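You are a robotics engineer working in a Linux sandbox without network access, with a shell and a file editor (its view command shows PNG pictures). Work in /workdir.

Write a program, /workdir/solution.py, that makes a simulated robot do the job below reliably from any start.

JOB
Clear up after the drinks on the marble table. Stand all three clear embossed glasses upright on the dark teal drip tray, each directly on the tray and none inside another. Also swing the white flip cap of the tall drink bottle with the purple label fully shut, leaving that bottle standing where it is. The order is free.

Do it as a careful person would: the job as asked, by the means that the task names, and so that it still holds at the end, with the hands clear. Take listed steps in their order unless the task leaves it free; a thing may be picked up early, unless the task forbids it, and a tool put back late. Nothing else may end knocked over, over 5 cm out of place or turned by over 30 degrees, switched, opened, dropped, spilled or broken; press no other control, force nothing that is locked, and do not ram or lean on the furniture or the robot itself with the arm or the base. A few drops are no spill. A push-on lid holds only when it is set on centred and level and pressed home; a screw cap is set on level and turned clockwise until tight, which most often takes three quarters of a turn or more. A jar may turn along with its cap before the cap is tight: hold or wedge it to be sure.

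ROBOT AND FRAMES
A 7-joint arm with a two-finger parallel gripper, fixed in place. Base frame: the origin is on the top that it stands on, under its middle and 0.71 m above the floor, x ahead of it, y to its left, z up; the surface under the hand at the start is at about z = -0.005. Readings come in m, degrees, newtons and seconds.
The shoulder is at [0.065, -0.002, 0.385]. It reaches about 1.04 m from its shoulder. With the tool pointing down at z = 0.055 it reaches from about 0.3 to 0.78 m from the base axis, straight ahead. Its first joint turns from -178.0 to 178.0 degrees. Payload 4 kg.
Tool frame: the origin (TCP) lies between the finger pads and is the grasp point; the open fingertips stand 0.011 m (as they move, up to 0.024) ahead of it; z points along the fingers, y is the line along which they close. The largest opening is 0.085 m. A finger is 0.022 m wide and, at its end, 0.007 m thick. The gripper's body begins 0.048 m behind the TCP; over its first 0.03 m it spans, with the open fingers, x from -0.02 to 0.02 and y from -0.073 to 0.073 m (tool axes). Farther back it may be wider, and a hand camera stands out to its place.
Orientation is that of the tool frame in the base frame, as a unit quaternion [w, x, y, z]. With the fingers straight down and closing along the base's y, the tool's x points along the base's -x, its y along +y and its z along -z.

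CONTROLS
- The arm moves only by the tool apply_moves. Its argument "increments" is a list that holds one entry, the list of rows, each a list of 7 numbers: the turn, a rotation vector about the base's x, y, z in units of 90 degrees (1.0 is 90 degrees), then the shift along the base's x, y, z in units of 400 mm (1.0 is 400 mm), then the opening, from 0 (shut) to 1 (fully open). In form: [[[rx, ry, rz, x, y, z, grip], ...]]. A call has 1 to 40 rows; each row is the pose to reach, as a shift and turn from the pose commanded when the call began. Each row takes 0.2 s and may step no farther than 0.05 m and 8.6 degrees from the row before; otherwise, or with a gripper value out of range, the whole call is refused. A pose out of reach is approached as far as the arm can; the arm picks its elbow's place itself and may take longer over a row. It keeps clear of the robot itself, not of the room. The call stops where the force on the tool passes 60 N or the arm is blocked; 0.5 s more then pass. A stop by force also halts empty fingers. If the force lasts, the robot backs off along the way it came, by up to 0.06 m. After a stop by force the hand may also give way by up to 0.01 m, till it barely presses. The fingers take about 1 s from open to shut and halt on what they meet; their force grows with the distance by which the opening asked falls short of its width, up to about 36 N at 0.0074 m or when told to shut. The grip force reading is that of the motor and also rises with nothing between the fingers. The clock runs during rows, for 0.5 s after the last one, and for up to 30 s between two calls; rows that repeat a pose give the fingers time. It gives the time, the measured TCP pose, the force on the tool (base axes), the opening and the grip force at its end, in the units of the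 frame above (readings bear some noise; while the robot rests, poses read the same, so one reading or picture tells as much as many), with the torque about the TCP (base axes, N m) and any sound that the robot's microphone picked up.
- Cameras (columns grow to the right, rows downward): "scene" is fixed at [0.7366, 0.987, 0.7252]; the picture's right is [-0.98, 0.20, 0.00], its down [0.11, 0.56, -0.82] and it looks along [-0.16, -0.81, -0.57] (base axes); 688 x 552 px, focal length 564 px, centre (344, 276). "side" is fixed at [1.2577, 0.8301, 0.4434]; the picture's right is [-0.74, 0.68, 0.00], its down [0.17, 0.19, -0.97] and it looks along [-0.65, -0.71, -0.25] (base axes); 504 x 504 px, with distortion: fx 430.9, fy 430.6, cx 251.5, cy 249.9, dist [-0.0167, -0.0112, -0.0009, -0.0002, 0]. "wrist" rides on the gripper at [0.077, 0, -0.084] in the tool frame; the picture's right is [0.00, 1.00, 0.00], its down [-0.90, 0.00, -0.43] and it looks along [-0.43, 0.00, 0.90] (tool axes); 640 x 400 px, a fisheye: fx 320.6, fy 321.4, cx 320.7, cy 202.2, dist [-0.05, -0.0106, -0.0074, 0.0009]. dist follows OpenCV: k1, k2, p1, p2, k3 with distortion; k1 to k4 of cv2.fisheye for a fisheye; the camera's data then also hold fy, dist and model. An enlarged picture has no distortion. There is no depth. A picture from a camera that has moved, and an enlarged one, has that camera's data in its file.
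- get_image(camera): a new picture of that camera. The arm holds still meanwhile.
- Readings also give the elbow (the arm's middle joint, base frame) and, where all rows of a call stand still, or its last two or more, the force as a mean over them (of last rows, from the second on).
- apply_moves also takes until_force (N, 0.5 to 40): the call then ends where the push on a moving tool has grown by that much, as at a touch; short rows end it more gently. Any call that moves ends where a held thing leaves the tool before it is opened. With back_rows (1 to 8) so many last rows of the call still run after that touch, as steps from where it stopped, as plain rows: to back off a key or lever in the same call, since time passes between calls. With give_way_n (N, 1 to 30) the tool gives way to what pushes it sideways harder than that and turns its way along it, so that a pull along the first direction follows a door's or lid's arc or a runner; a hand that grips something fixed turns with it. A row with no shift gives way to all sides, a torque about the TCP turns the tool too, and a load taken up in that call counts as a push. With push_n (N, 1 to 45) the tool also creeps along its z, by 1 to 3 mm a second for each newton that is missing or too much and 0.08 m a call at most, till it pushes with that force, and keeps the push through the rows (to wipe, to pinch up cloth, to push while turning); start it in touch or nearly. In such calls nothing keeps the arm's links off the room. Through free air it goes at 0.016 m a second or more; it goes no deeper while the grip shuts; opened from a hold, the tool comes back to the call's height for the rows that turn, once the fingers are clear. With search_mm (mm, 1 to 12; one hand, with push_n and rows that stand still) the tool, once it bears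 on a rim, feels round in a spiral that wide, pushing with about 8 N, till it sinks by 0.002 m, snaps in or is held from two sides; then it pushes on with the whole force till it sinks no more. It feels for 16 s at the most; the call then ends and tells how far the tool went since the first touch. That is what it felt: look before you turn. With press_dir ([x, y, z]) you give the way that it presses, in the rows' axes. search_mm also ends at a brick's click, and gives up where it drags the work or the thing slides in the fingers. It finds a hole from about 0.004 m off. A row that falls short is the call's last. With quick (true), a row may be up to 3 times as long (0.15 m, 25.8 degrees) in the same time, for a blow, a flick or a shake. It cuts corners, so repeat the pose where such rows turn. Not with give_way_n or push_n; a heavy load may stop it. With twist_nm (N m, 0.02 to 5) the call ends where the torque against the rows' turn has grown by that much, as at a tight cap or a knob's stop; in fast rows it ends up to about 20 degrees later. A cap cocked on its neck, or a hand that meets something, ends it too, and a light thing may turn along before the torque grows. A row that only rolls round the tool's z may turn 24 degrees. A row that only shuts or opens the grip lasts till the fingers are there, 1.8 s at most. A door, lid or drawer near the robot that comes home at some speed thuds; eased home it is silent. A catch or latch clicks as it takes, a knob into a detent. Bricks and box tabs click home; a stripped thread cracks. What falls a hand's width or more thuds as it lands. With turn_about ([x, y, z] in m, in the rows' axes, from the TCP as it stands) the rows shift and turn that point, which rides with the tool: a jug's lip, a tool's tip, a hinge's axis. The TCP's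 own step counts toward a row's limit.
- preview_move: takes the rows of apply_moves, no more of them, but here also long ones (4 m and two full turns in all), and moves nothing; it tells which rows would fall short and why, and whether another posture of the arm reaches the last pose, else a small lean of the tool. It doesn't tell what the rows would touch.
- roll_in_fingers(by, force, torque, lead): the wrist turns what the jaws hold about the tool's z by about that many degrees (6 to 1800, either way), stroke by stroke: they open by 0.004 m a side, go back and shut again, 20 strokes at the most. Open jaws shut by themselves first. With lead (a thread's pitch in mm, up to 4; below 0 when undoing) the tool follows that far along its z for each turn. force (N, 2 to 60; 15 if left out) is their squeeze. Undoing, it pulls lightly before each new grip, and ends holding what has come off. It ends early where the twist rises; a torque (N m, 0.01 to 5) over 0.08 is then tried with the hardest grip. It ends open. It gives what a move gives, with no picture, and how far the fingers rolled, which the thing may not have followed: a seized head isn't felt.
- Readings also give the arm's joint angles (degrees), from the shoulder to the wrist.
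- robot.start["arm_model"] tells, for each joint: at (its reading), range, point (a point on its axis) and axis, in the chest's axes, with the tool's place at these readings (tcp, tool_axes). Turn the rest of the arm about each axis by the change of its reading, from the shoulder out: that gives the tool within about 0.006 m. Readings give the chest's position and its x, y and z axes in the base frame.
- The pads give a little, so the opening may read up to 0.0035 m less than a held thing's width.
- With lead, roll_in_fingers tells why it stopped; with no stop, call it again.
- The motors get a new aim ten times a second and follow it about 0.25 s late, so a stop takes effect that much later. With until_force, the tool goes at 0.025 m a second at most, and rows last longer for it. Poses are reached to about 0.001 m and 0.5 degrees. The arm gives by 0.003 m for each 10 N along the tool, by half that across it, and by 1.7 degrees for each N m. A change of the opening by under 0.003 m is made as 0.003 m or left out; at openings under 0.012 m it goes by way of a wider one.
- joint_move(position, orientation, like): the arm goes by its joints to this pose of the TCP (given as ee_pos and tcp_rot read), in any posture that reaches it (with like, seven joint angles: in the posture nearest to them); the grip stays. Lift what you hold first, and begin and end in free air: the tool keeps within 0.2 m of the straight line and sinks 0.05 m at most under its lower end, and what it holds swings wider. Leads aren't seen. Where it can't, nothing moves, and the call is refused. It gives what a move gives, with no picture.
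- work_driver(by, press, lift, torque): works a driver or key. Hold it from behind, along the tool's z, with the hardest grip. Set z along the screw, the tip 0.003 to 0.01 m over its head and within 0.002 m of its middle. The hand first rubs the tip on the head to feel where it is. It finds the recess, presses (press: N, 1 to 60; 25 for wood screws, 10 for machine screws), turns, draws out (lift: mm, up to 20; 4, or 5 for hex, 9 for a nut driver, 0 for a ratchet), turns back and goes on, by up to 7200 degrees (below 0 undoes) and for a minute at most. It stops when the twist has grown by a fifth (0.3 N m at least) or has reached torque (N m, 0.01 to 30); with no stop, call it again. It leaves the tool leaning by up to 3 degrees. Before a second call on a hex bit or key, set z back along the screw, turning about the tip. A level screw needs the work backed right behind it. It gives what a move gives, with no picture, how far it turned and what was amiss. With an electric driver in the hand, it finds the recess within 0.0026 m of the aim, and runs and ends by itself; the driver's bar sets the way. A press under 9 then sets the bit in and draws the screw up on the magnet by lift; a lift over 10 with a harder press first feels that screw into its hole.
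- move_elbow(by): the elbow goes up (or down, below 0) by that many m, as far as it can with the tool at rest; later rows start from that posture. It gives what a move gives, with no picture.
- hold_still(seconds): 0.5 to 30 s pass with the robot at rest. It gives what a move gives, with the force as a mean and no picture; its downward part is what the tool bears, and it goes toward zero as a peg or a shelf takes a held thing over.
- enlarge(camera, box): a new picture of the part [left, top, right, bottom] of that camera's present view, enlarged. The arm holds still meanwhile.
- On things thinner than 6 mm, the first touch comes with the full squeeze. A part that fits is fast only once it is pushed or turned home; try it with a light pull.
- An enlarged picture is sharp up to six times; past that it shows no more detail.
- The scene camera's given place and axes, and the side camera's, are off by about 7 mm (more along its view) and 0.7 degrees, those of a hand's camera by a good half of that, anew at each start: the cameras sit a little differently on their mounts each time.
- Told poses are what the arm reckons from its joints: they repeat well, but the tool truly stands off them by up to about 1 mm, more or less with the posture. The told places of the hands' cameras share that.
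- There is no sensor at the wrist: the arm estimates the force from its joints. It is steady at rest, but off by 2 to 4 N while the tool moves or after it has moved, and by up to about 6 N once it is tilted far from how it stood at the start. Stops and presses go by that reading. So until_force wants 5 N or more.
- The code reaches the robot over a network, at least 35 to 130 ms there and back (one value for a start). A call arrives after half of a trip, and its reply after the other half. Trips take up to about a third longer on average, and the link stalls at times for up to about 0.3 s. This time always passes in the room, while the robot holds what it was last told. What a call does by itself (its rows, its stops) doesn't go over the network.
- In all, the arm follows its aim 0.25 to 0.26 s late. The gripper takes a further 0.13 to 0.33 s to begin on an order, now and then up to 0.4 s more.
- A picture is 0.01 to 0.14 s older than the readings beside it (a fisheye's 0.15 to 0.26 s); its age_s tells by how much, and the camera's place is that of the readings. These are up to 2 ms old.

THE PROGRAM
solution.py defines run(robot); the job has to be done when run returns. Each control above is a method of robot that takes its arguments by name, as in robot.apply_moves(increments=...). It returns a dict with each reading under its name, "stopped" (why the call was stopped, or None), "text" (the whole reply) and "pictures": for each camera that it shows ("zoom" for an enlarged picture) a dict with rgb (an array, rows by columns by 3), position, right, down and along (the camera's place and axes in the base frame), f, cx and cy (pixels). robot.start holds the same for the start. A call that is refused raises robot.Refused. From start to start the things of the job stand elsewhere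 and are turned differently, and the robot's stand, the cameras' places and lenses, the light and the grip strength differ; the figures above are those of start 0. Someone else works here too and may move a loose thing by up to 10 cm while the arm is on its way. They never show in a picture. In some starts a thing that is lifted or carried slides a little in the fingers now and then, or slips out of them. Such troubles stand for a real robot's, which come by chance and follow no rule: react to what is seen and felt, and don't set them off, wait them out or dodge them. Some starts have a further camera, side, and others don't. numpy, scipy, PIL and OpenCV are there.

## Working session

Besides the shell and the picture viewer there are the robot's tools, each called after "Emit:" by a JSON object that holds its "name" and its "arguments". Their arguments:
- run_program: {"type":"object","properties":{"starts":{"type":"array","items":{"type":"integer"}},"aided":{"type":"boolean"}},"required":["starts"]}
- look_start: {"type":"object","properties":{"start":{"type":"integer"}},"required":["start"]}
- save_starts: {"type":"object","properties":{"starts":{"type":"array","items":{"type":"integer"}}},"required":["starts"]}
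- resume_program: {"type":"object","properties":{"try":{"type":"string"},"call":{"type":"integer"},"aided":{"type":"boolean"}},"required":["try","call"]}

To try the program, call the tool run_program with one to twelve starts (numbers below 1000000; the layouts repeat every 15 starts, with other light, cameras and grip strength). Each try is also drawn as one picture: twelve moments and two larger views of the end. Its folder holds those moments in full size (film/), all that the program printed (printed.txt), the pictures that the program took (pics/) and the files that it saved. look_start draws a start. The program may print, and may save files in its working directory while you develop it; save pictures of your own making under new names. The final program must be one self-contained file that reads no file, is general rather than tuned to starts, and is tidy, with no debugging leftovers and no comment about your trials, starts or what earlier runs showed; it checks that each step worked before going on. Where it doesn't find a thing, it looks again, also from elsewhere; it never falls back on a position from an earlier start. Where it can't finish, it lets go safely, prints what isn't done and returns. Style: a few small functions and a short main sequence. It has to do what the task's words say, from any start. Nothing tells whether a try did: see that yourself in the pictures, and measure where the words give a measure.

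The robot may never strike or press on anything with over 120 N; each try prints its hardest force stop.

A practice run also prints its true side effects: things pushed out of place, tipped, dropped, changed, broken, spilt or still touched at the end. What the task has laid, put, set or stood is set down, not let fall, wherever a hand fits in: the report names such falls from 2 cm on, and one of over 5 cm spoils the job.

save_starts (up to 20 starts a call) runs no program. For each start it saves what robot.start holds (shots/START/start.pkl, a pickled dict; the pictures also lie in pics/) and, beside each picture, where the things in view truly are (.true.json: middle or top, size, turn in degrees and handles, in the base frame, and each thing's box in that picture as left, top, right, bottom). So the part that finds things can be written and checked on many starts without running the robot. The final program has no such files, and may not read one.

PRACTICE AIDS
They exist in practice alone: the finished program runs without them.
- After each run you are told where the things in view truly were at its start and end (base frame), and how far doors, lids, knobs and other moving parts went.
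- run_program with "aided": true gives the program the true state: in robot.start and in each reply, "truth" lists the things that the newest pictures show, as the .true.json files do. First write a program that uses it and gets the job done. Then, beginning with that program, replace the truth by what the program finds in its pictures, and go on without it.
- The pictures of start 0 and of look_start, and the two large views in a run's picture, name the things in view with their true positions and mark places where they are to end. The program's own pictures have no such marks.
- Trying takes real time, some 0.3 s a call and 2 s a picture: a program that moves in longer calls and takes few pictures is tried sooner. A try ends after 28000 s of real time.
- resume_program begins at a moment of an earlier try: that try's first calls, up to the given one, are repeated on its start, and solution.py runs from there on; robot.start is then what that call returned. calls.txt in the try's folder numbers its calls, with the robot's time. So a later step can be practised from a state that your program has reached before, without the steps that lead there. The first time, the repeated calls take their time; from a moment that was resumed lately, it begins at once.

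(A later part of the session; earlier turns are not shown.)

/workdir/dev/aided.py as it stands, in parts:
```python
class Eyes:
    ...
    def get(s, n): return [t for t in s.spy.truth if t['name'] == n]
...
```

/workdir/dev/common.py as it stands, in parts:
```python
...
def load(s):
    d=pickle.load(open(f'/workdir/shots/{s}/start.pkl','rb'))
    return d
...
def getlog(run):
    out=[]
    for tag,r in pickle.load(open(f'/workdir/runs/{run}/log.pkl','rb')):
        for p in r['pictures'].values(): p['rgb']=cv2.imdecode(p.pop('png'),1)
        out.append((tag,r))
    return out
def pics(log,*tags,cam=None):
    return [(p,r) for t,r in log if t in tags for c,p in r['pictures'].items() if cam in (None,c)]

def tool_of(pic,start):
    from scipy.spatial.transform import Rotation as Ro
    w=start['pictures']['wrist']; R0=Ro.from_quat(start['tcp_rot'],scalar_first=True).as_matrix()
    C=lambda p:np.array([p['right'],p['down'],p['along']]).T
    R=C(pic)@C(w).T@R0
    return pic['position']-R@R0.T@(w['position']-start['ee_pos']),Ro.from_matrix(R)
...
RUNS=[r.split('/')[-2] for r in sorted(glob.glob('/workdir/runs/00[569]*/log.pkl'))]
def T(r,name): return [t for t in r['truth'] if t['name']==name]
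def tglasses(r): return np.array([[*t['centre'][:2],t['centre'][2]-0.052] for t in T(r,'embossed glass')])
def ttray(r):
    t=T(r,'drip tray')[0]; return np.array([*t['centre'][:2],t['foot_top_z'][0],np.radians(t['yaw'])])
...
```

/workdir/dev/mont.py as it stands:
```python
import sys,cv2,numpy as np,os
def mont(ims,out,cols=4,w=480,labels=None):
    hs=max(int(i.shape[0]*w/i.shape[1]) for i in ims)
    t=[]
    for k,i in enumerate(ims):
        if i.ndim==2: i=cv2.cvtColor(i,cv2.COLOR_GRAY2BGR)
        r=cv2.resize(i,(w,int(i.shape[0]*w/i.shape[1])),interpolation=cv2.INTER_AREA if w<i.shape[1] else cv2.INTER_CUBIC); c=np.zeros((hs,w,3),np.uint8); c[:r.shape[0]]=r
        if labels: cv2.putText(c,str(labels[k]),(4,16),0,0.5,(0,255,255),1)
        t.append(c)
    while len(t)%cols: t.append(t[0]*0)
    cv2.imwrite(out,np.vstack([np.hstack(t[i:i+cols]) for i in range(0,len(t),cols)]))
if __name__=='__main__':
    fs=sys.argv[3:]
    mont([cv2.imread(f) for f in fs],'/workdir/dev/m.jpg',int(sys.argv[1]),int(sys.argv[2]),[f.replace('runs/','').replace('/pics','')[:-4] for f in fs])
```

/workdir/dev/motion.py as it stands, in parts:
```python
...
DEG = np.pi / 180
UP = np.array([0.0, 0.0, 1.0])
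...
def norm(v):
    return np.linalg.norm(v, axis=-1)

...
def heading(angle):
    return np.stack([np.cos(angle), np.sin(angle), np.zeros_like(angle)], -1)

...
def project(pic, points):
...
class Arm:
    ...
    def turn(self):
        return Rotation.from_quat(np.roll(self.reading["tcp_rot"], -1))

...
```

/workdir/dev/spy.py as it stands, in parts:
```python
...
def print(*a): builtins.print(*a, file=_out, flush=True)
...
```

View /workdir/dev/m1.jpg

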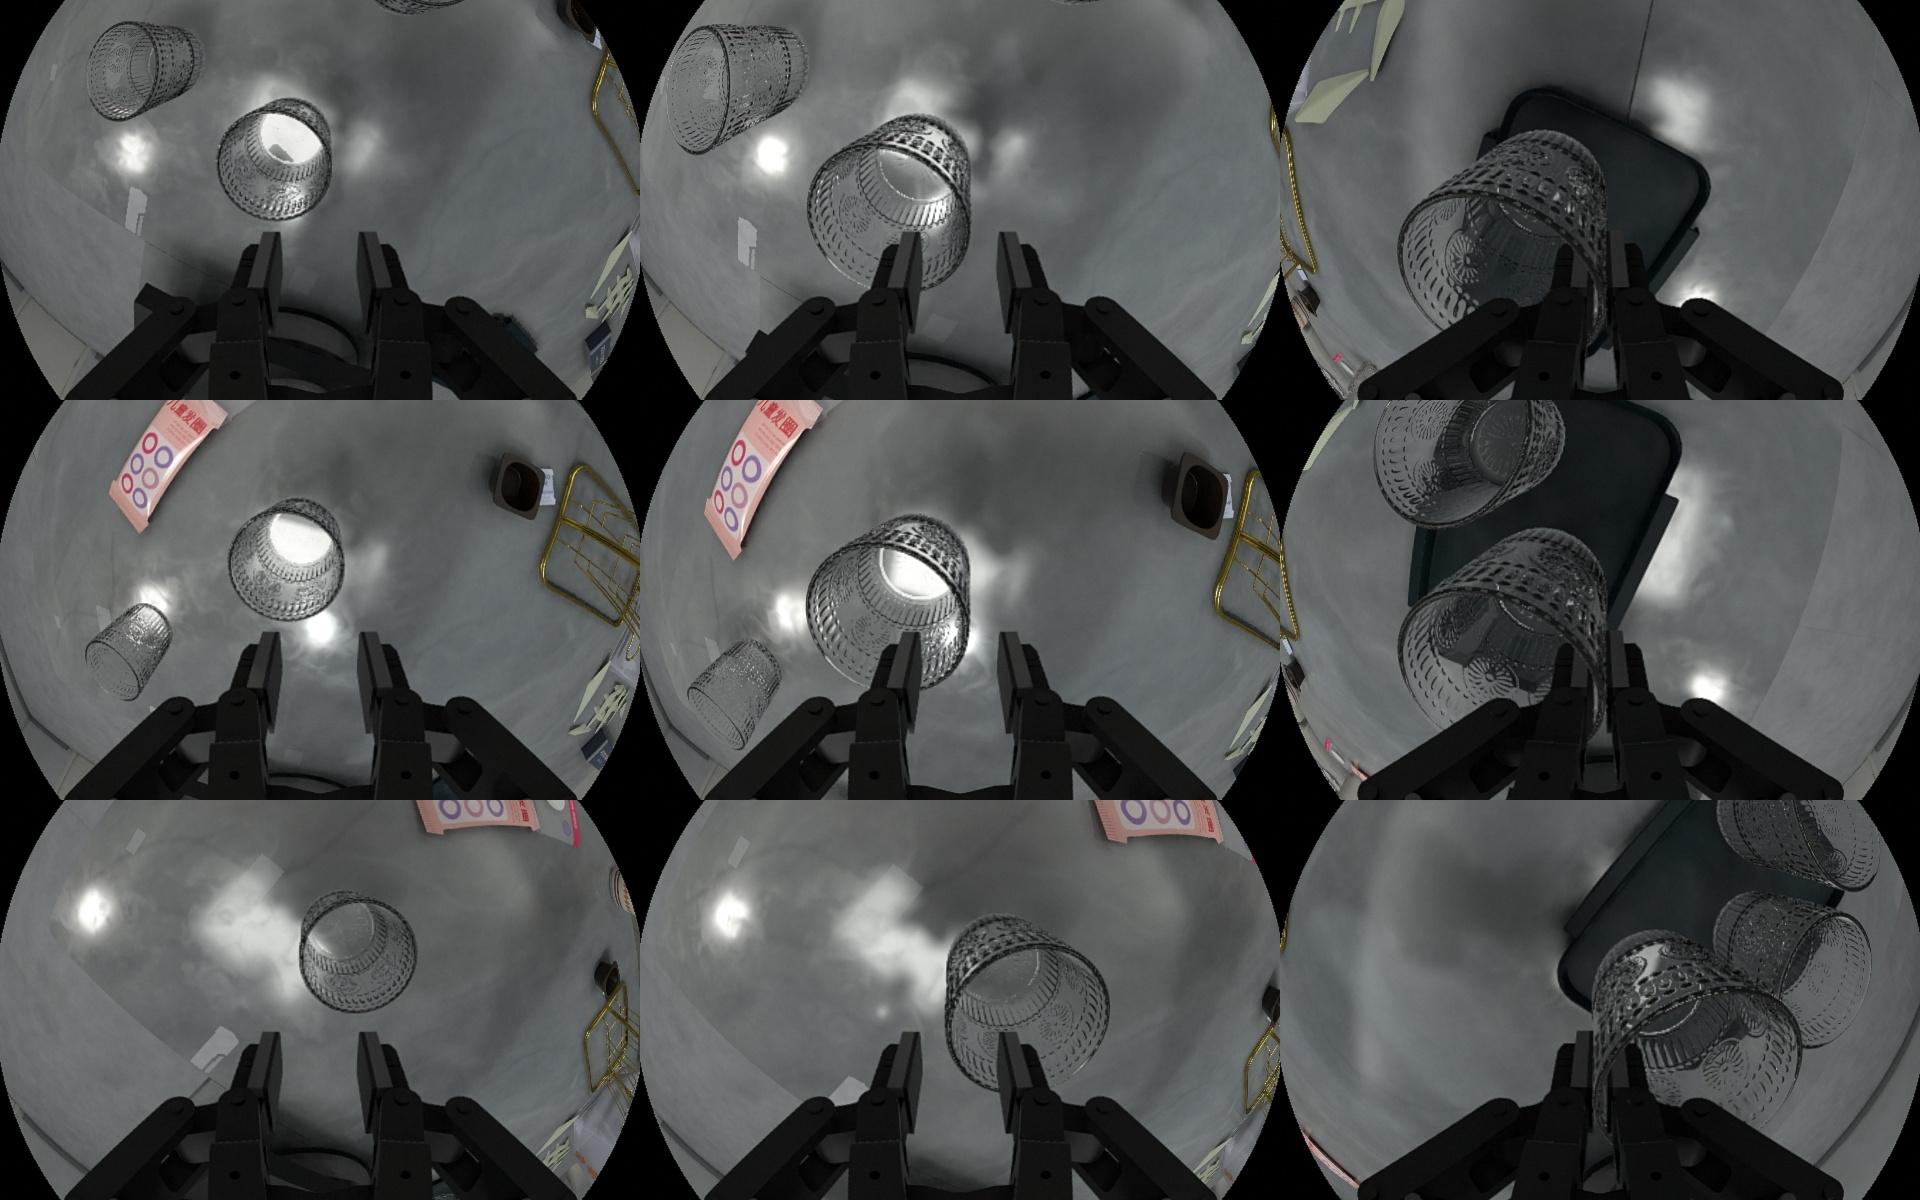

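View /workdir/dev/m.jpg

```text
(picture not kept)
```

```bash
cd /workdir/dev && cat > p1.py <<'E'
# reference mount error from true rims
from common import *
from motion import *
from scipy.optimize import minimize
import sys,time
def corrected(pic,e):
    A=np.array([pic['right'],pic['down'],pic['along']]); B=Rotation.from_rotvec(e[3:]).as_matrix().T@A
    return {**pic,'position':pic['position']+e[:3]@A,'right':B[0],'down':B[1],'along':B[2]}
def sample(im,uv):
    return ndimage.map_coordinates(im,[uv[...,1],uv[...,0]],order=1,cval=np.nan)
def prep(pic,s=0.8):
    g=np.log(pic['rgb'].mean(-1,dtype=np.float32)+8)
    pic['L']=cv2.GaussianBlur(g,(0,0),s)
    return pic
ang=np.linspace(0,2*np.pi,72,endpoint=False)
def line(pic,pts,d):
    uv=project(pic,pts); t=np.roll(uv,1,-2)-np.roll(uv,-1,-2); n=t[...,::-1]*[1,-1]/norm(t)[...,None]
    a,b,c=[sample(pic['L'],uv+k*d*n) for k in(-1,0,1)]
    v=np.tanh(((a+c)/2-b)/0.25)
    return np.where(uv[...,1]<225,np.nan_to_num(v),0).mean(-1)
if __name__=='__main__':
  ref={}
  for run in RUNS:
    log=getlog(run)
    items=[]
    for p,r in pics(log,'survey','hover','pre'):
        prep(p)
        for g in tglasses(r):
            if norm(g[:2]-ttray(r)[:2])<0.12: continue
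            uv=project(p,g+UP*.104)
            if 60<uv[0]<580 and 30<uv[1]<220 and norm(g-p['position'])<0.65: items.append((p,g))
    def f(x,k):
        e=x[:6]*[.002,.002,.002,.005,.005,.005]
        return -np.mean([line(corrected(p,e),g+UP*(.103)+(0.040+x[6]*.001)*heading(ang),k*max(2,0.003*320/norm(g+UP*.1-p['position']))) for p,g in items])
    rng=np.random.default_rng(0); m=np.zeros(7); C=np.eye(7)*1.5
    for it in range(14):
        X=rng.multivariate_normal(m,C,70); s=np.array([f(x,1) for x in X]); E=X[np.argsort(s)[:10]]; C=0.4*C+0.6*(E-m).T@(E-m)/10; m=E.mean(0)
    o=minimize(f,m,args=(1,),method='Powell',options=dict(xtol=1e-2,ftol=1e-4))
    print(run,len(items),(o.x*[2,2,2,.005/DEG,.005/DEG,.005/DEG,1]).round(2),round(o.fun,3),round(f(np.zeros(7),1),3),flush=True)
    ref[run]=o.x[:6]*[.002,.002,.002,.005,.005,.005]
  pickle.dump(ref,open('ref.pkl','wb'))
E
time python3 p1.py
```

```text
005_start0 9 [ 0.92 -1.1   1.93  0.03 -0.13 -0.15 -0.27] -0.676 -0.57
005_start14 9 [ 1.03 -3.41  2.51  0.06  0.03 -0.04  0.21] -0.614 -0.063
006_start1 10 [ 0.69  4.58  9.14  0.26  0.13 -0.07 -0.41] -0.532 0.037
006_start2 8 [-0.54 -2.14  4.09  0.1   0.03  0.05 -0.19] -0.575 -0.238
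006_start3 12 [ 4.03  0.53  4.05  0.27  0.24 -0.06  0.04] -0.52 0.048
006_start4 9 [ 0.18 -1.98 -5.03 -0.19  0.56 -0.3  -0.14] -0.73 -0.01
006_start5 8 [-1.65  0.3   2.71 -0.17 -0.11  0.59  0.02] -0.642 -0.094
006_start6 9 [-3.01 -2.35 10.89 -0.    0.47  0.76  0.03] -0.566 -0.161
006_start7 10 [ 1.39 -0.05 -7.31  0.69  0.32 -0.08  0.11] -0.652 0.073
006_start8 8 [-1.07  1.08  7.41  0.    0.4  -0.43 -0.15] -0.558 -0.112
009_start10 7 [ 0.31  0.57 -9.29 -0.2  -0.36  0.11  0.44] -0.622 -0.067
009_start11 10 [ 3.89  2.87 -1.38 -0.34 -0.12 -0.26  0.05] -0.736 0.117
009_start12 6 [-5.99 -1.89  4.75  0.07  0.3  -0.09 -0.26] -0.612 0.113
009_start13 9 [-4.56  0.4  -3.72 -0.73  0.54  0.41 -0.09] -0.631 -0.01
009_start15 7 [  1.06   2.38 -12.31   0.33  -0.09   0.47   0.16] -0.698 0.1
009_start16 10 [ 3.3   5.7  -0.88 -0.07  0.1   0.39 -0.21] -0.548 0.043
009_start17 9 [ 0.94  3.94 -0.07  0.11  0.07  0.08  0.12] -0.545 -0.005
009_start19 11 [ 5.72  0.04  3.37 -0.01 -0.01  0.12 -0.1 ] -0.615 0.078
009_start21 9 [-1.88  0.56  1.79 -0.2   0.53 -0.34 -0.03] -0.63 -0.233
009_start23 8 [-0.66  2.9  -0.54 -0.12  0.47 -0.01  0.1 ] -0.575 0.029
009_start27 9 [ 2.58  1.19  3.45  0.09 -0.11  0.39 -0.26] -0.531 -0.128
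009_start9 10 [ 1.81 -3.36 -1.85 -0.37  0.53  0.1  -0.2 ] -0.688 0.064
real	0m34.926s
user	0m34.976s
sys	0m0.120s
```

```bash
cd /workdir/dev && cat > p2.py <<'E'
from p1 import *
ref=pickle.load(open('ref.pkl','rb'))
def rays(pic,uv):
    xy=(uv-[pic['cx'],pic['cy']])/[pic['f'],pic.get('fy',pic['f'])]; r=norm(xy)
    a=np.linspace(0,1.3,400); th=np.interp(r,a*np.polyval([*pic['dist'][::-1],1],a*a),a)
    return np.c_[xy/r[:,None]*np.sin(th)[:,None],np.cos(th)]
V,U=np.mgrid[:400,:640]
MASK=((np.hypot(U-320.7,V-202.2)<310)&(V<np.interp(abs(U-320),[0,40,50,100,260],[222,222,285,285,385]))).astype(np.uint8)
def calib(ps,up=2):
    sift=cv2.SIFT_create(1500,contrastThreshold=0.015,enable_precise_upscale=True)
    F=[]
    for p in ps:
        k,d=sift.detectAndCompute(cv2.cvtColor(p['rgb'],cv2.COLOR_RGB2GRAY),MASK)
        F.append((rays(p,cv2.KeyPoint_convert(k)),np.sqrt(d/d.sum(1,keepdims=True))))
    M=[]
    for i,j in itertools.combinations(range(len(ps)),2):
        m=[(a.queryIdx,a.trainIdx) for a,b in cv2.BFMatcher().knnMatch(F[i][1],F[j][1],k=2) if a.distance<0.8*b.distance]
        if m and norm(ps[i]['position']-ps[j]['position'])>0.05: m=np.array(m); M.append((i,j,F[i][0][m[:,0]],F[j][0][m[:,1]]))
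    S=np.array([.003,.003,.006,.005,.005,.005])
    def geo(x):
        q=[corrected(p,x*S) for p in ps]; out=[];Z=[]
        for i,j,a,b in M:
            a=a@np.array([q[i][k] for k in('right','down','along')]); b=b@np.array([q[j][k] for k in('right','down','along')])
            t=q[j]['position']-q[i]['position']; n=np.cross(a,b); nn=(n*n).sum(1)
            s=(np.cross(t,b)*n).sum(1)/nn
            out.append(n@t/np.hypot(norm(np.cross(t,a)),norm(np.cross(t,b)))*320); Z.append(q[i]['position']+s[:,None]*a)
        return np.concatenate(out),np.concatenate(Z)
    x=np.zeros(6)
    for sc in (2,0.7,0.3):
        r,Z=geo(x); ok=(abs(r)<4*sc)&(Z[:,2]<0.3)
        o=least_squares(lambda x:np.r_[geo(x)[0][ok]/sc,x*0.7],x,loss='cauchy'); x=o.x
    r,Z=geo(x); ok=abs(r)<0.8; z=Z[ok,2]; zz=np.arange(-0.03,0.03,0.0005); den=np.exp(-((z[:,None]-zz)/0.002)**2).sum(0)
    return x*S,ok.sum(),np.median(abs(r[ok])),np.sqrt(np.diag(np.linalg.inv(o.jac.T@o.jac)))*S,zz[den.argmax()]
if __name__=='__main__':
  U6=np.array([1e3]*3+[1/DEG]*3); np.set_printoptions(precision=2,suppress=True,linewidth=200)
  for tags in (('start','survey'),('start','survey','cap','tray')):
    E=[]
    for run in RUNS:
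        log=getlog(run); t=time.time()
        e,n,med,sd,z=calib([p for p,r in pics(log,*tags,cam='wrist')][:13])
        E.append((e-ref[run])*U6); print(run,n,round(med,2),E[-1],sd*U6,round(1000*(z-ttray(log[0][1])[2]),1),round(time.time()-t,1))
    print(np.mean(E,0),np.std(E,0))
E
time python3 p2.py
```

```text
005_start0 148 0.32 [ 0.18  0.15 11.82  0.43  0.05  0.08] [1.32 0.78 3.47 0.07 0.06 0.1 ] -16.0 1.1
005_start14 286 0.29 [ 0.66  1.51  3.78  0.27 -0.06  0.11] [0.54 0.65 1.28 0.05 0.03 0.03] 10.0 1.0
006_start1 175 0.25 [ 5.   -5.13 16.19 -0.02 -0.43  0.26] [0.59 0.63 1.67 0.05 0.04 0.04] -19.5 1.1
006_start2 195 0.31 [-1.56 -1.11  0.83 -0.14  0.03 -0.02] [0.52 0.51 1.5  0.04 0.03 0.04] 4.5 1.2
006_start3 326 0.23 [-0.98 -3.74  7.57 -0.26 -0.04 -0.15] [0.35 0.53 1.11 0.04 0.03 0.03] -3.0 1.0
006_start4 259 0.29 [ 2.62 -2.36  9.38  0.31 -0.26 -0.05] [0.34 0.67 1.44 0.05 0.02 0.03] -13.5 1.1
006_start5 230 0.34 [ -0.53   4.05 -10.81   0.08   0.11  -0.24] [0.4  0.56 1.33 0.04 0.03 0.03] 24.5 1.2
006_start6 220 0.27 [ 1.95  1.09 -3.18 -0.26 -0.26 -0.34] [0.46 0.4  1.29 0.03 0.03 0.03] 7.5 1.0
006_start7 415 0.27 [ 0.52 -3.73  8.34 -0.24  0.1   0.17] [0.33 0.43 0.9  0.04 0.02 0.03] 1.5 1.2
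006_start8 137 0.25 [ 2.24 -0.44 -3.8  -0.37 -0.21 -0.04] [0.74 0.71 1.73 0.06 0.04 0.05] 10.0 1.1
009_start10 239 0.27 [-3.59 -1.09  7.93  0.13  0.42 -0.17] [0.7  0.66 1.99 0.05 0.03 0.05] -7.0 1.1
009_start11 287 0.3 [-1.79 -2.6  12.55  0.21  0.51  0.3 ] [0.38 0.56 1.45 0.05 0.03 0.04] -3.0 1.1
009_start12 196 0.3 [ 0.4   0.44 -4.34 -0.17 -0.11 -0.39] [0.73 0.69 1.91 0.06 0.04 0.05] 15.5 1.1
009_start13 252 0.27 [ 1.16 -2.04 -1.14 -0.28 -0.21 -0.12] [0.4  0.61 1.91 0.04 0.03 0.04] 5.0 1.2
009_start15 182 0.27 [ 1.22  1.51 -5.25 -0.14  0.01 -0.12] [0.59 0.59 1.78 0.04 0.03 0.04] 16.0 1.0
009_start16 185 0.23 [ 0.58 -2.12  8.07  0.   -0.03 -0.01] [0.34 0.51 1.31 0.05 0.04 0.04] -3.5 1.1
009_start17 155 0.24 [ 3.1  -4.05  5.7  -0.27 -0.22  0.19] [0.59 0.78 1.91 0.05 0.03 0.05] -0.5 1.1
009_start19 217 0.24 [-3.15  1.19  2.71  0.26  0.23 -0.29] [0.45 0.57 1.14 0.05 0.03 0.04] 4.5 1.1
009_start21 198 0.3 [ 2.72 -3.41 10.58 -0.01 -0.31 -0.1 ] [0.76 0.52 1.88 0.04 0.03 0.05] -0.5 1.1
009_start23 84 0.29 [ 4.41  1.21  8.7   0.49 -0.6  -0.24] [0.57 0.6  1.73 0.07 0.05 0.05] -10.5 1.1
009_start27 188 0.32 [0.65 0.15 1.98 0.09 0.07 0.07] [0.74 0.65 1.7  0.05 0.04 0.05] -3.5 1.3
009_start9 192 0.27 [ 2.49 -0.74  6.87  0.25 -0.1   0.13] [0.47 0.79 1.57 0.06 0.03 0.03] 3.0 1.3
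[ 0.83 -0.97  4.29  0.02 -0.06 -0.04] [2.16 2.25 6.67 0.25 0.25 0.19]
005_start0 277 0.27 [ 1.39  1.04 -0.75  0.17 -0.13 -0.28] [0.33 0.54 0.79 0.05 0.03 0.02] 1.5 1.6
005_start14 562 0.29 [ 2.39 -0.74  2.53 -0.05 -0.3   0.15] [0.22 0.27 0.43 0.02 0.02 0.02] 7.5 1.8
006_start1 308 0.28 [ 2.78 -2.03  0.46 -0.09 -0.39 -0.01] [0.27 0.59 0.8  0.04 0.02 0.02] 11.0 2.0
006_start2 403 0.28 [-0.99 -0.46 -0.69 -0.11  0.   -0.02] [0.25 0.35 0.56 0.03 0.02 0.02] 20.0 1.7
006_start3 517 0.3 [ 0.18 -1.63  3.38 -0.16 -0.07 -0.1 ] [0.24 0.41 0.67 0.03 0.02 0.02] 3.5 1.8
006_start4 553 0.32 [ 3.49  1.07 -0.6   0.32 -0.31  0.04] [0.3  0.49 0.63 0.04 0.03 0.02] 2.5 1.9
006_start5 335 0.32 [10.04 -0.72 10.94  0.02 -0.34  0.09] [0.32 0.37 0.84 0.03 0.03 0.03] -2.5 2.1
006_start6 404 0.29 [ 2.06  1.12 -3.   -0.24 -0.27 -0.3 ] [0.26 0.34 0.65 0.03 0.02 0.02] 13.5 1.6
006_start7 708 0.27 [-0.89 -3.1   4.46 -0.27  0.14  0.08] [0.27 0.32 0.55 0.03 0.02 0.02] 7.5 1.8
006_start8 304 0.29 [ 3.47 -1.83  2.64 -0.37 -0.26  0.11] [0.33 0.54 0.76 0.05 0.03 0.02] 7.0 1.7
009_start10 403 0.28 [-0.35  0.55 -0.05  0.13  0.3   0.04] [0.23 0.48 0.69 0.04 0.02 0.02] 13.5 1.6
009_start11 557 0.32 [-3.52 -2.65  0.34 -0.03  0.46  0.04] [0.32 0.34 0.66 0.03 0.02 0.02] 12.0 1.7
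009_start12 403 0.28 [ 1.69 -0.32 -0.88 -0.17 -0.17 -0.31] [0.28 0.47 0.62 0.04 0.02 0.02] 11.0 1.7
009_start13 416 0.32 [ 4.49  1.38 -1.02  0.1  -0.39 -0.02] [0.32 0.5  0.6  0.05 0.02 0.02] 3.5 1.9
009_start15 305 0.3 [ 8.72  2.61 -1.48 -0.02 -0.3   0.02] [0.39 0.4  0.68 0.04 0.02 0.02] 21.0 1.9
009_start16 319 0.28 [ 0.76 -1.01  1.88  0.01 -0.1  -0.15] [0.26 0.41 0.74 0.04 0.03 0.03] 16.5 1.6
009_start17 326 0.28 [ 1.88 -1.81  3.38 -0.15 -0.23  0.07] [0.28 0.41 0.7  0.04 0.03 0.02] 3.5 1.5
009_start19 465 0.27 [-1.82  0.28  1.03  0.22  0.17 -0.16] [0.25 0.36 0.6  0.03 0.02 0.02] 8.0 1.6
009_start21 355 0.31 [ 3.77 -2.98  7.88 -0.01 -0.42 -0.14] [0.3  0.35 0.9  0.03 0.02 0.02] 2.5 1.8
009_start23 198 0.28 [ 6.4  -1.01  7.41  0.25 -0.69 -0.2 ] [0.47 0.49 0.83 0.06 0.04 0.03] 17.5 2.3
009_start27 381 0.32 [ 2.17  1.47 -2.97  0.12 -0.01  0.16] [0.27 0.41 0.63 0.04 0.02 0.02] 6.0 1.7
009_start9 342 0.32 [ 1.32 -0.91  4.17  0.15 -0.05  0.13] [0.35 0.64 0.74 0.06 0.03 0.02] 4.0 2.1
[ 2.25 -0.53  1.78 -0.01 -0.15 -0.04] [3.13 1.53 3.5  0.18 0.26 0.14]
real	1m13.573s
user	1m25.372s
sys	0m4.393s
```

```bash
cd /workdir/dev && cat > v2.py <<'E'
from p1 import *
from mont import mont
ref=pickle.load(open('ref.pkl','rb'))
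ims=[]
for run in RUNS[1:21:5]:
    log=getlog(run); p,r=pics(log,'start',cam='wrist')[0]
    R=Rotation.from_quat(np.roll(r['tcp_rot'],-1))
    print(R.inv().apply(p['position']-r['ee_pos']),R.inv().apply([p['right'],p['down'],p['along']]).round(4).tolist(),r['finger_gap'])
    q=corrected(p,ref[run])
    for s in(-1,1):
        x0=160 if s<0 else 400
        im=cv2.resize((255*(p['rgb'][230:330,x0:x0+80,::-1]/255)**.6).astype(np.uint8),None,fx=6,fy=6,interpolation=cv2.INTER_CUBIC)
        for P in [[x,s*y,z] for x in(-.011,.011) for y in(.0425,.0495) for z in (.011,-0.025)]:
            uv=(project(q,r['ee_pos']+R.apply(P))-[x0,230]+.5)*6
            cv2.circle(im,tuple(uv.round().astype(int)),2,(0,0,255),-1)
        ims.append(im)
mont(ims,'m.jpg',4,480)
E
python3 v2.py
```

```text
[ 0.07702825 -0.00127175 -0.08595186] [[0.002, 1.0, -0.0009], [-0.9035, 0.0014, -0.4285], [-0.4285, 0.0016, 0.9035]] 0.0853
[ 0.0771 -0.0011 -0.0861] [[-0.0003, 1.0, -0.0011], [-0.9019, -0.0008, -0.4319], [-0.4319, 0.0009, 0.9019]] 0.0851
[ 0.07729762 -0.0011828  -0.08590238] [[0.0, 1.0, 0.0002], [-0.9024, 0.0001, -0.431], [-0.431, -0.0002, 0.9024]] 0.0851
[ 0.07712652 -0.00112598 -0.0858525 ] [[0.0009, 1.0, -0.0011], [-0.9033, 0.0003, -0.4291], [-0.4291, 0.0014, 0.9033]] 0.085
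```

View /workdir/dev/m.jpg

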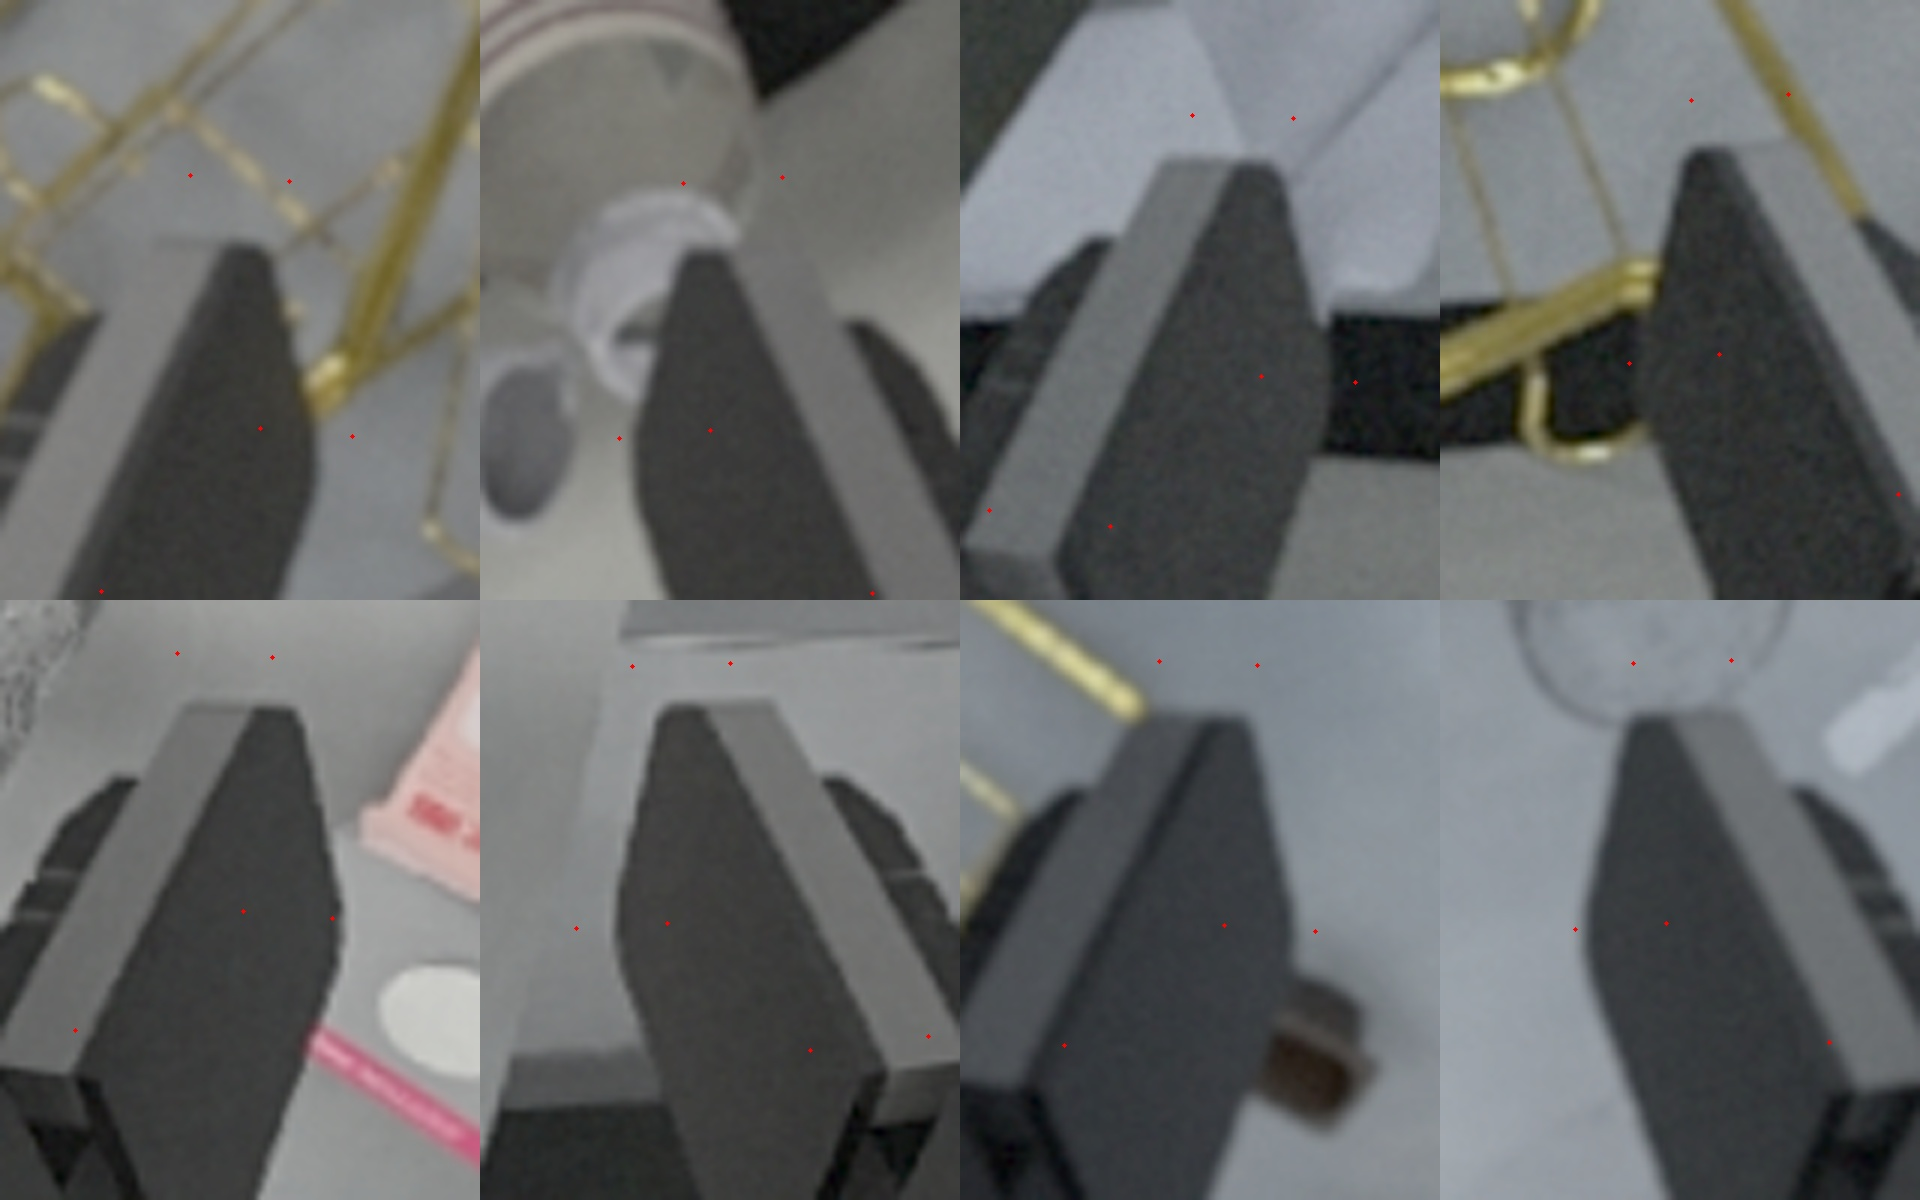

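```bash
cd /workdir/dev && cat > v3.py <<'E'
from p1 import *
from mont import mont
ref=pickle.load(open('ref.pkl','rb'))
acc={-1:[],1:[]}
X,Z=np.meshgrid(np.arange(-.025,.025,.0001),np.arange(.025,-.04,-.0001))
for run in RUNS:
    log=getlog(run); st=log[0][1]
    p=st['pictures']['wrist'];R=Rotation.from_quat(np.roll(st['tcp_rot'],-1))
    print(run,R.inv().apply(p['position']-st['ee_pos']).round(4),st['finger_gap'],[(Rotation.from_quat(np.roll(r['tcp_rot'],-1)).inv().apply(p['position']-r['ee_pos']).round(4),r['finger_gap']) for p,r in pics(log,'tray',cam='wrist')[:2] if 'ee_pos' in r])
    for p,r in pics(log,'tray',cam='wrist')[:1]:
        pos,R=tool_of(p,st); q=corrected(prep(p),ref[run])
        for s in(-1,1):
            acc[s].append(sample(q['L'],project(q,pos+np.stack([X,X*0+s*.0425,Z],-1)@R.as_matrix().T)))
ims=[]
for a in [np.nanmean(acc[-1],0),np.nanmean(acc[1],0),acc[-1][11],acc[1][11]]:
    im=cv2.cvtColor(np.clip((a-2.8)*110,0,255).astype(np.uint8),8)
    im[50::100]=(0,0,200); im[:,50::100]=(0,0,200); ims.append(im)
mont(ims,'m.jpg',4,500)
E
python3 v3.py
```

```text
005_start0 [ 0.0775 -0.0008 -0.0856] 0.0852 []
005_start14 [ 0.077  -0.0013 -0.086 ] 0.0853 []
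006_start1 [ 0.0771 -0.0008 -0.0859] 0.0851 []
006_start2 [ 0.077  -0.0007 -0.0863] 0.0851 []
006_start3 [ 0.0769 -0.0007 -0.0861] 0.0851 []
006_start4 [ 0.0767 -0.0011 -0.0861] 0.0853 []
006_start5 [ 0.0771 -0.0011 -0.0861] 0.0851 []
006_start6 [ 0.0772 -0.0012 -0.0859] 0.0851 []
006_start7 [ 0.0773 -0.001  -0.086 ] 0.0852 []
006_start8 [ 0.0775 -0.0009 -0.086 ] 0.0851 []
009_start10 [ 0.0772 -0.0012 -0.0861] 0.0852 [(array([ 0.078 , -0.0012, -0.0855]), 0.0852), (array([ 0.0775, -0.0011, -0.0862]), 0.0852)]
009_start11 [ 0.0773 -0.0012 -0.0859] 0.0851 [(array([ 0.0773, -0.0014, -0.0859]), 0.0851), (array([ 0.0775, -0.0009, -0.0856]), 0.0847)]
009_start12 [ 0.0773 -0.0012 -0.0861] 0.0851 [(array([ 0.0775, -0.0011, -0.0856]), 0.0847), (array([ 0.0772, -0.0012, -0.0856]), 0.0847)]
009_start13 [ 0.077  -0.001  -0.0859] 0.0853 [(array([ 0.0771, -0.001 , -0.0859]), 0.0847), (array([ 0.0776, -0.0007, -0.0859]), 0.0853)]
009_start15 [ 0.076  -0.0008 -0.0836] 0.0851 [(array([ 0.0762, -0.0011, -0.0831]), 0.0851), (array([ 0.076 , -0.0009, -0.0836]), 0.0851)]
009_start16 [ 0.0772 -0.0012 -0.0859] 0.0851 [(array([ 0.0774, -0.0007, -0.0857]), 0.0851), (array([ 0.077 , -0.0006, -0.0858]), 0.0851)]
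009_start17 [ 0.0771 -0.0011 -0.0859] 0.085 [(array([ 0.0771, -0.001 , -0.086 ]), 0.085), (array([ 0.0774, -0.0007, -0.0862]), 0.085)]
009_start19 [ 0.0775 -0.0011 -0.086 ] 0.0851 [(array([ 0.0774, -0.0011, -0.0858]), 0.0851), (array([ 0.0772, -0.0013, -0.0862]), 0.0851)]
009_start21 [ 0.0773 -0.0008 -0.0862] 0.0851 [(array([ 0.0771, -0.0011, -0.086 ]), 0.0848), (array([ 0.0772, -0.0013, -0.0859]), 0.0848)]
009_start23 [ 0.0773 -0.001  -0.0857] 0.0853 [(array([ 0.0774, -0.0008, -0.0859]), 0.0853), (array([ 0.077 , -0.0011, -0.086 ]), 0.0853)]
009_start27 [ 0.0771 -0.0009 -0.086 ] 0.0853 [(array([ 0.0775, -0.0008, -0.0857]), 0.0853), (array([ 0.0773, -0.0006, -0.0858]), 0.0853)]
009_start9 [ 0.0773 -0.0009 -0.0859] 0.0851 [(array([ 0.0773, -0.0012, -0.0859]), 0.0851), (array([ 0.0769, -0.0011, -0.086 ]), 0.0851)]/workdir/dev/v3.py:16: RuntimeWarning: invalid value encountered in cast
  im=cv2.cvtColor(np.clip((a-2.8)*110,0,255).astype(np.uint8),8)
```

View /workdir/dev/m.jpg

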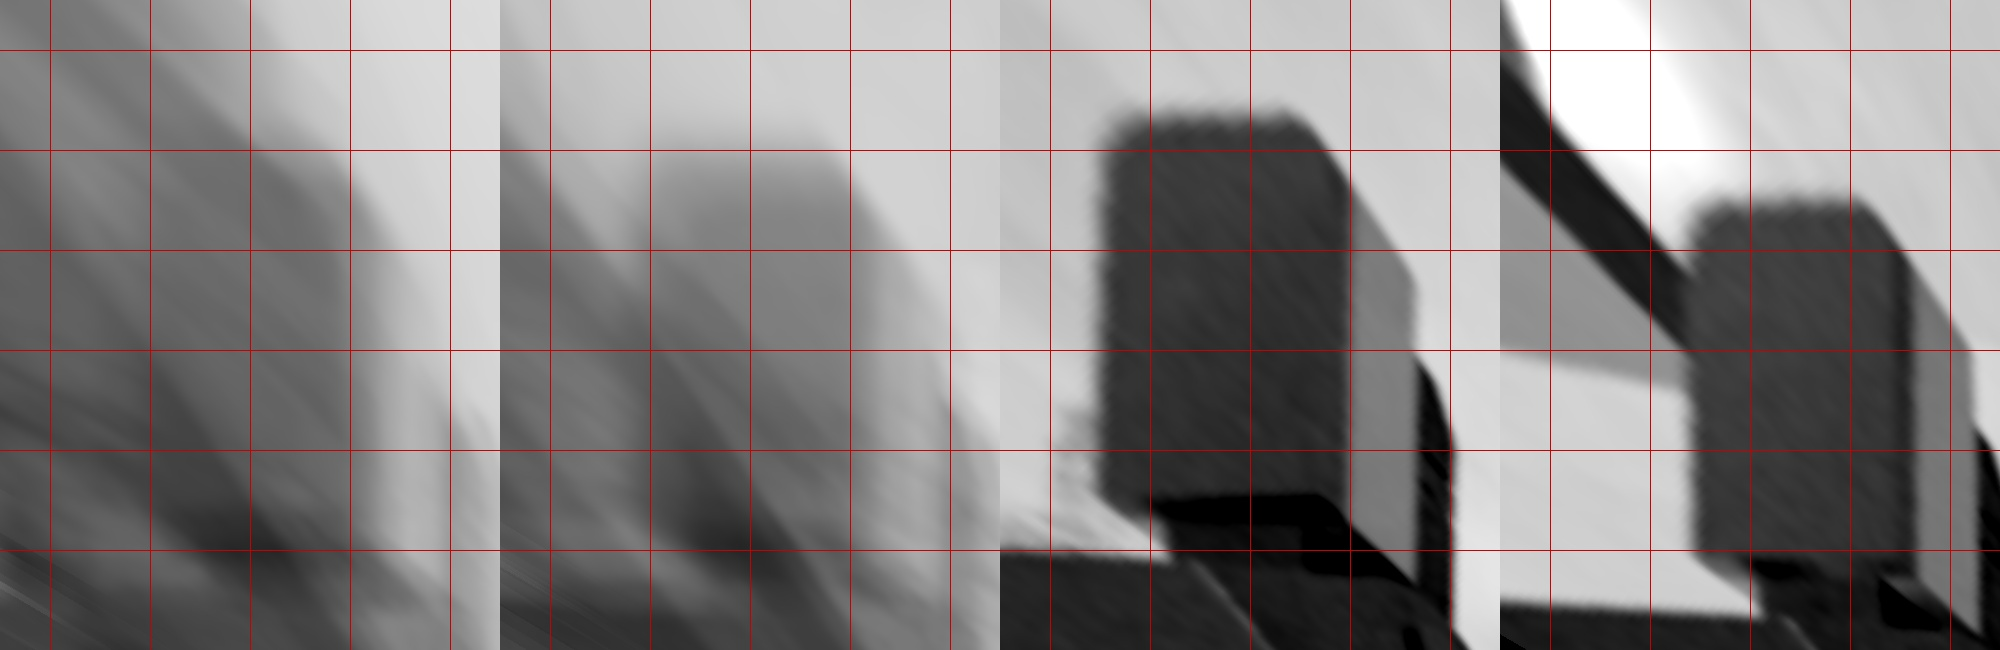

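```bash
cd /workdir/dev && cat > eyes.py <<'E'
from motion import *
from scipy.signal import fftconvolve

def polyline(corners, count):
    corners = np.array(corners, float)
    run = np.r_[0, np.cumsum(norm(np.diff(corners, axis=0)))]
    return np.array([np.interp(np.linspace(0, run[-1], count), run, column) for column in corners.T]).T

def sample(image, pixels):
    flat = pixels.reshape(-1, pixels.shape[-2], 2).astype(np.float32)
    values = cv2.remap(image, flat, None, cv2.INTER_LINEAR, borderValue=[np.nan] * 4)
    return values.reshape(pixels.shape[:-1] + image.shape[2:])

def maximise(score, guess, spread, widths, count=400):
    random = np.random.default_rng(0)
    scatter = np.diag(np.square(spread))
    for width in np.geomspace(*widths, 14):
        trials = random.multivariate_normal(guess, scatter, count)
        best = trials[np.argsort(-score(trials, width))[:25]]
        scatter = 0.3 * scatter + 0.7 * (best - guess).T @ (best - guess) / len(best)
        guess = best.mean(0)
    return guess, score(guess[None], widths[1])[0]

class View:
    def __init__(self, pic, error=np.zeros(6)):
        self.pic = pic
        axes = np.array([pic["right"], pic["down"], pic["along"]])
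        self.place = pic["position"] + error[:3] @ axes
        self.axes = Rotation.from_rotvec(error[3:]).as_matrix().T @ axes
        self.shade = cv2.GaussianBlur(np.log(pic["rgb"].mean(-1, dtype=np.float32) + 8), (0, 0), 0.8)

    def pixels(self, points):
        return self.lens((points - self.place) @ self.axes.T)

    def lens(self, points):
        pic = self.pic
        x, y, z = np.moveaxis(points, -1, 0)
        if pic.get("model") == "fisheye":
            r = np.hypot(x, y) + 1e-9
            angle = np.minimum(np.arctan2(r, z), 1.3)
            scale = angle * np.polyval([*pic["dist"][::-1], 1], angle ** 2) / r
        else:
            scale = 1 / np.maximum(z, 1e-3)
        return np.stack([pic["cx"] + pic["f"] * x * scale, pic["cy"] + pic.get("fy", pic["f"]) * y * scale], -1)

def steps(shade, pixels, width, soft=0.1):
    along = np.gradient(pixels, axis=-2)
    across = width * along[..., ::-1] * [1, -1] / (norm(along)[..., None] + 1e-9)
    return np.nan_to_num(np.arcsinh((sample(shade, pixels + across) - sample(shade, pixels - across)) / soft))

PAD = polyline([(0.0113, 0.0425, -0.025), (0.0113, 0.0425, 0.006), (0.008, 0.0425, 0.0093), (-0.008, 0.0425, 0.0093), (-0.0113, 0.0425, 0.006), (-0.0113, 0.0425, -0.025)], 50)
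def mount_error(views, place, turn):
    shade = np.mean([v.shade for v in views], 0)
    pads = (place + np.array([PAD, PAD * [-1, -1, 1]]) @ turn.as_matrix().T - views[0].place) @ views[0].axes.T
    def score(trials, width):
        points = pads - trials[:, None, None, :3]
        points = points - np.cross(trials[:, None, None, 3:], points)
        return steps(shade, views[0].lens(points), width).mean((1, 2))
    return maximise(score, np.zeros(6), [0.004, 0.004, 0.007, 0, 0, 0.006], (12, 1))
E
cat > p3.py <<'E'
from common import *
from eyes import *
import p1,time
from scipy.optimize import minimize
ref=pickle.load(open('ref.pkl','rb'))
U6=np.array([1e3]*3+[1/DEG]*3); np.set_printoptions(precision=2,suppress=True,linewidth=200)
cal={};E=[]
for run in RUNS:
    log=getlog(run); st=log[0][1]
    vs=[View(p) for p,r in pics(log,'start','tray',cam='wrist')[:2 if run[:3]=='009' else 1]]
    t=time.time()
    e,s=mount_error(vs,st['ee_pos'],Rotation.from_quat(np.roll(st['tcp_rot'],-1))); cal[run]=e; t=time.time()-t
    D=[]
    for p,r in pics(log,'hover'):
        q=p1.prep(p1.corrected(p,e)); g=min(tglasses(r),key=lambda g:norm(g+.1*UP-p['position']-.2*p['along']))
        x,_=maximise(lambda X,w:p1.line(q,g+X[:,None]+UP*.103+.04*heading(p1.ang),w),np.zeros(3),[.002,.002,.003],(4,3.9))
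        D.append(x@View(p).axes.T*1000)
    E.append(np.mean(D,0))
    print(run,round(s,2),e*U6,(e-ref[run])*U6,E[-1],np.std(D,0),round(t,1))
print(np.median(E,0),np.std(E,0))
pickle.dump(cal,open('cal.pkl','wb'))
E
python3 p3.py
```

```text
005_start0 0.65 [-13.45  13.65   7.17   0.     0.     0.52] [-14.37  14.74   5.25  -0.03   0.13   0.67] [ 3.41 -0.39  8.62] [6.66 8.91 8.86] 0.1
005_start14 0.79 [-14.8    6.44  11.46   0.     0.     0.31] [-15.83   9.85   8.95  -0.06  -0.03   0.35] [-7.47  5.21 -2.19] [2.55 4.52 7.93] 0.0
006_start1 0.97 [  1.76 -16.73  -1.65  -0.     0.     0.01] [  1.06 -21.31 -10.8   -0.26  -0.13   0.09] [-1.61  4.3   4.36] [3.31 9.19 6.89] 0.0
006_start2 0.75 [-8.23 10.71  4.08  0.    0.    1.07] [-7.69 12.85 -0.01 -0.1  -0.03  1.02] [-2.63  8.32 -3.31] [4.99 5.45 5.41] 0.0
006_start3 0.58 [-17.22   8.49   4.01  -0.     0.     0.29] [-21.25   7.95  -0.04  -0.27  -0.24   0.35] [-0.2  -1.21  0.59] [1.81 1.49 1.79] 0.0
006_start4 0.83 [-19.88   6.1  -19.26   0.     0.     1.41] [-20.06   8.08 -14.23   0.19  -0.56   1.71] [-4.29 -6.   -1.26] [4.18 2.69 5.33] 0.0
006_start5 1.15 [10.19 10.29  1.12  0.    0.    0.76] [11.84  9.99 -1.58  0.17  0.11  0.17] [-4.45 -3.55 -2.56] [10.8   7.82  2.35] 0.0
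006_start6 0.77 [  0.67 -16.65  -9.9    0.     0.     1.89] [  3.68 -14.3  -20.79   0.    -0.47   1.13] [1.17 4.99 1.41] [ 5.04  7.6  10.48] 0.0
006_start7 0.53 [-2.09  1.24  3.82  0.    0.    4.59] [-3.47  1.29 11.13 -0.69 -0.32  4.67] [-2.82  3.74 10.27] [0.77 2.36 0.32] 0.0
006_start8 0.98 [  2.17 -18.66   0.94  -0.     0.     1.1 ] [  3.24 -19.75  -6.47  -0.    -0.4    1.53] [-2.27 -4.4   7.91] [ 3.31  9.16 10.41] 0.0
009_start10 0.61 [ 33.76   1.41 -44.85   0.     0.    -0.9 ] [ 33.45   0.84 -35.56   0.2    0.36  -1.01] [ -4.55  -0.4  -10.2 ] [6.08 5.29 8.19] 0.0
009_start11 0.62 [-16.1   16.46  -1.66   0.     0.     0.58] [-19.99  13.59  -0.29   0.34   0.12   0.84] [-3.48  3.45  3.11] [6.27 1.94 3.67] 0.0
009_start12 0.54 [11.86 11.66  8.15 -0.    0.   -0.38] [17.86 13.55  3.4  -0.07 -0.3  -0.29] [-0.53  0.32 -1.04] [3.02 1.75 1.66] 0.0
009_start13 0.77 [ 4.84 -4.08 -3.24  0.    0.   -1.43] [ 9.4  -4.47  0.48  0.73 -0.54 -1.84] [ 1.1  -3.19  3.13] [4.46 2.35 4.25] 0.0
009_start15 0.68 [ -7.02  15.24 -15.46   0.     0.     0.19] [-8.09 12.86 -3.15 -0.33  0.09 -0.28] [ 1.26  0.64 -2.29] [3.44 1.58 9.96] 0.0
009_start16 0.92 [  2.85 -13.28 -11.51   0.     0.     0.07] [ -0.45 -18.98 -10.62   0.07  -0.1   -0.32] [-0.02 -0.51 -1.28] [3.48 4.62 3.73] 0.0
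009_start17 0.61 [-27.12  10.44 -16.98   0.    -0.    -0.11] [-28.07   6.5  -16.91  -0.11  -0.07  -0.18] [  2.24 -10.2    3.71] [ 7.12 10.94 14.2 ] 0.1
009_start19 0.5 [-1.69  7.42  7.55  0.    0.    3.9 ] [-7.41  7.38  4.18  0.01  0.01  3.78] [-4.77  0.18  2.97] [2.46 3.11 1.42] 0.1
009_start21 0.84 [  0.9  -17.45  -8.17   0.     0.     0.43] [  2.78 -18.01  -9.96   0.2   -0.53   0.77] [0.09 1.84 0.54] [0.98 6.09 4.24] 0.0
009_start23 -0.02 [-16.7    8.84  -3.96   0.     0.     0.31] [-16.04   5.95  -3.42   0.12  -0.47   0.31] [ 0.86 -1.45 -1.27] [1.78 3.86 3.16] 0.0
009_start27 0.92 [  1.13 -18.61  -6.74   0.     0.    -0.51] [ -1.45 -19.79 -10.19  -0.09   0.11  -0.9 ] [0.18 1.52 7.24] [1.39 4.91 5.88] 0.0
009_start9 0.61 [-7.36  1.04  0.14  0.    0.    1.68] [-9.17  4.4   1.99  0.37 -0.53  1.58] [ 0.6  -3.2   2.57] [2.73 4.   4.79] 0.0
[-0.36 -0.11  1.  ] [2.68 4.09 4.57]
```

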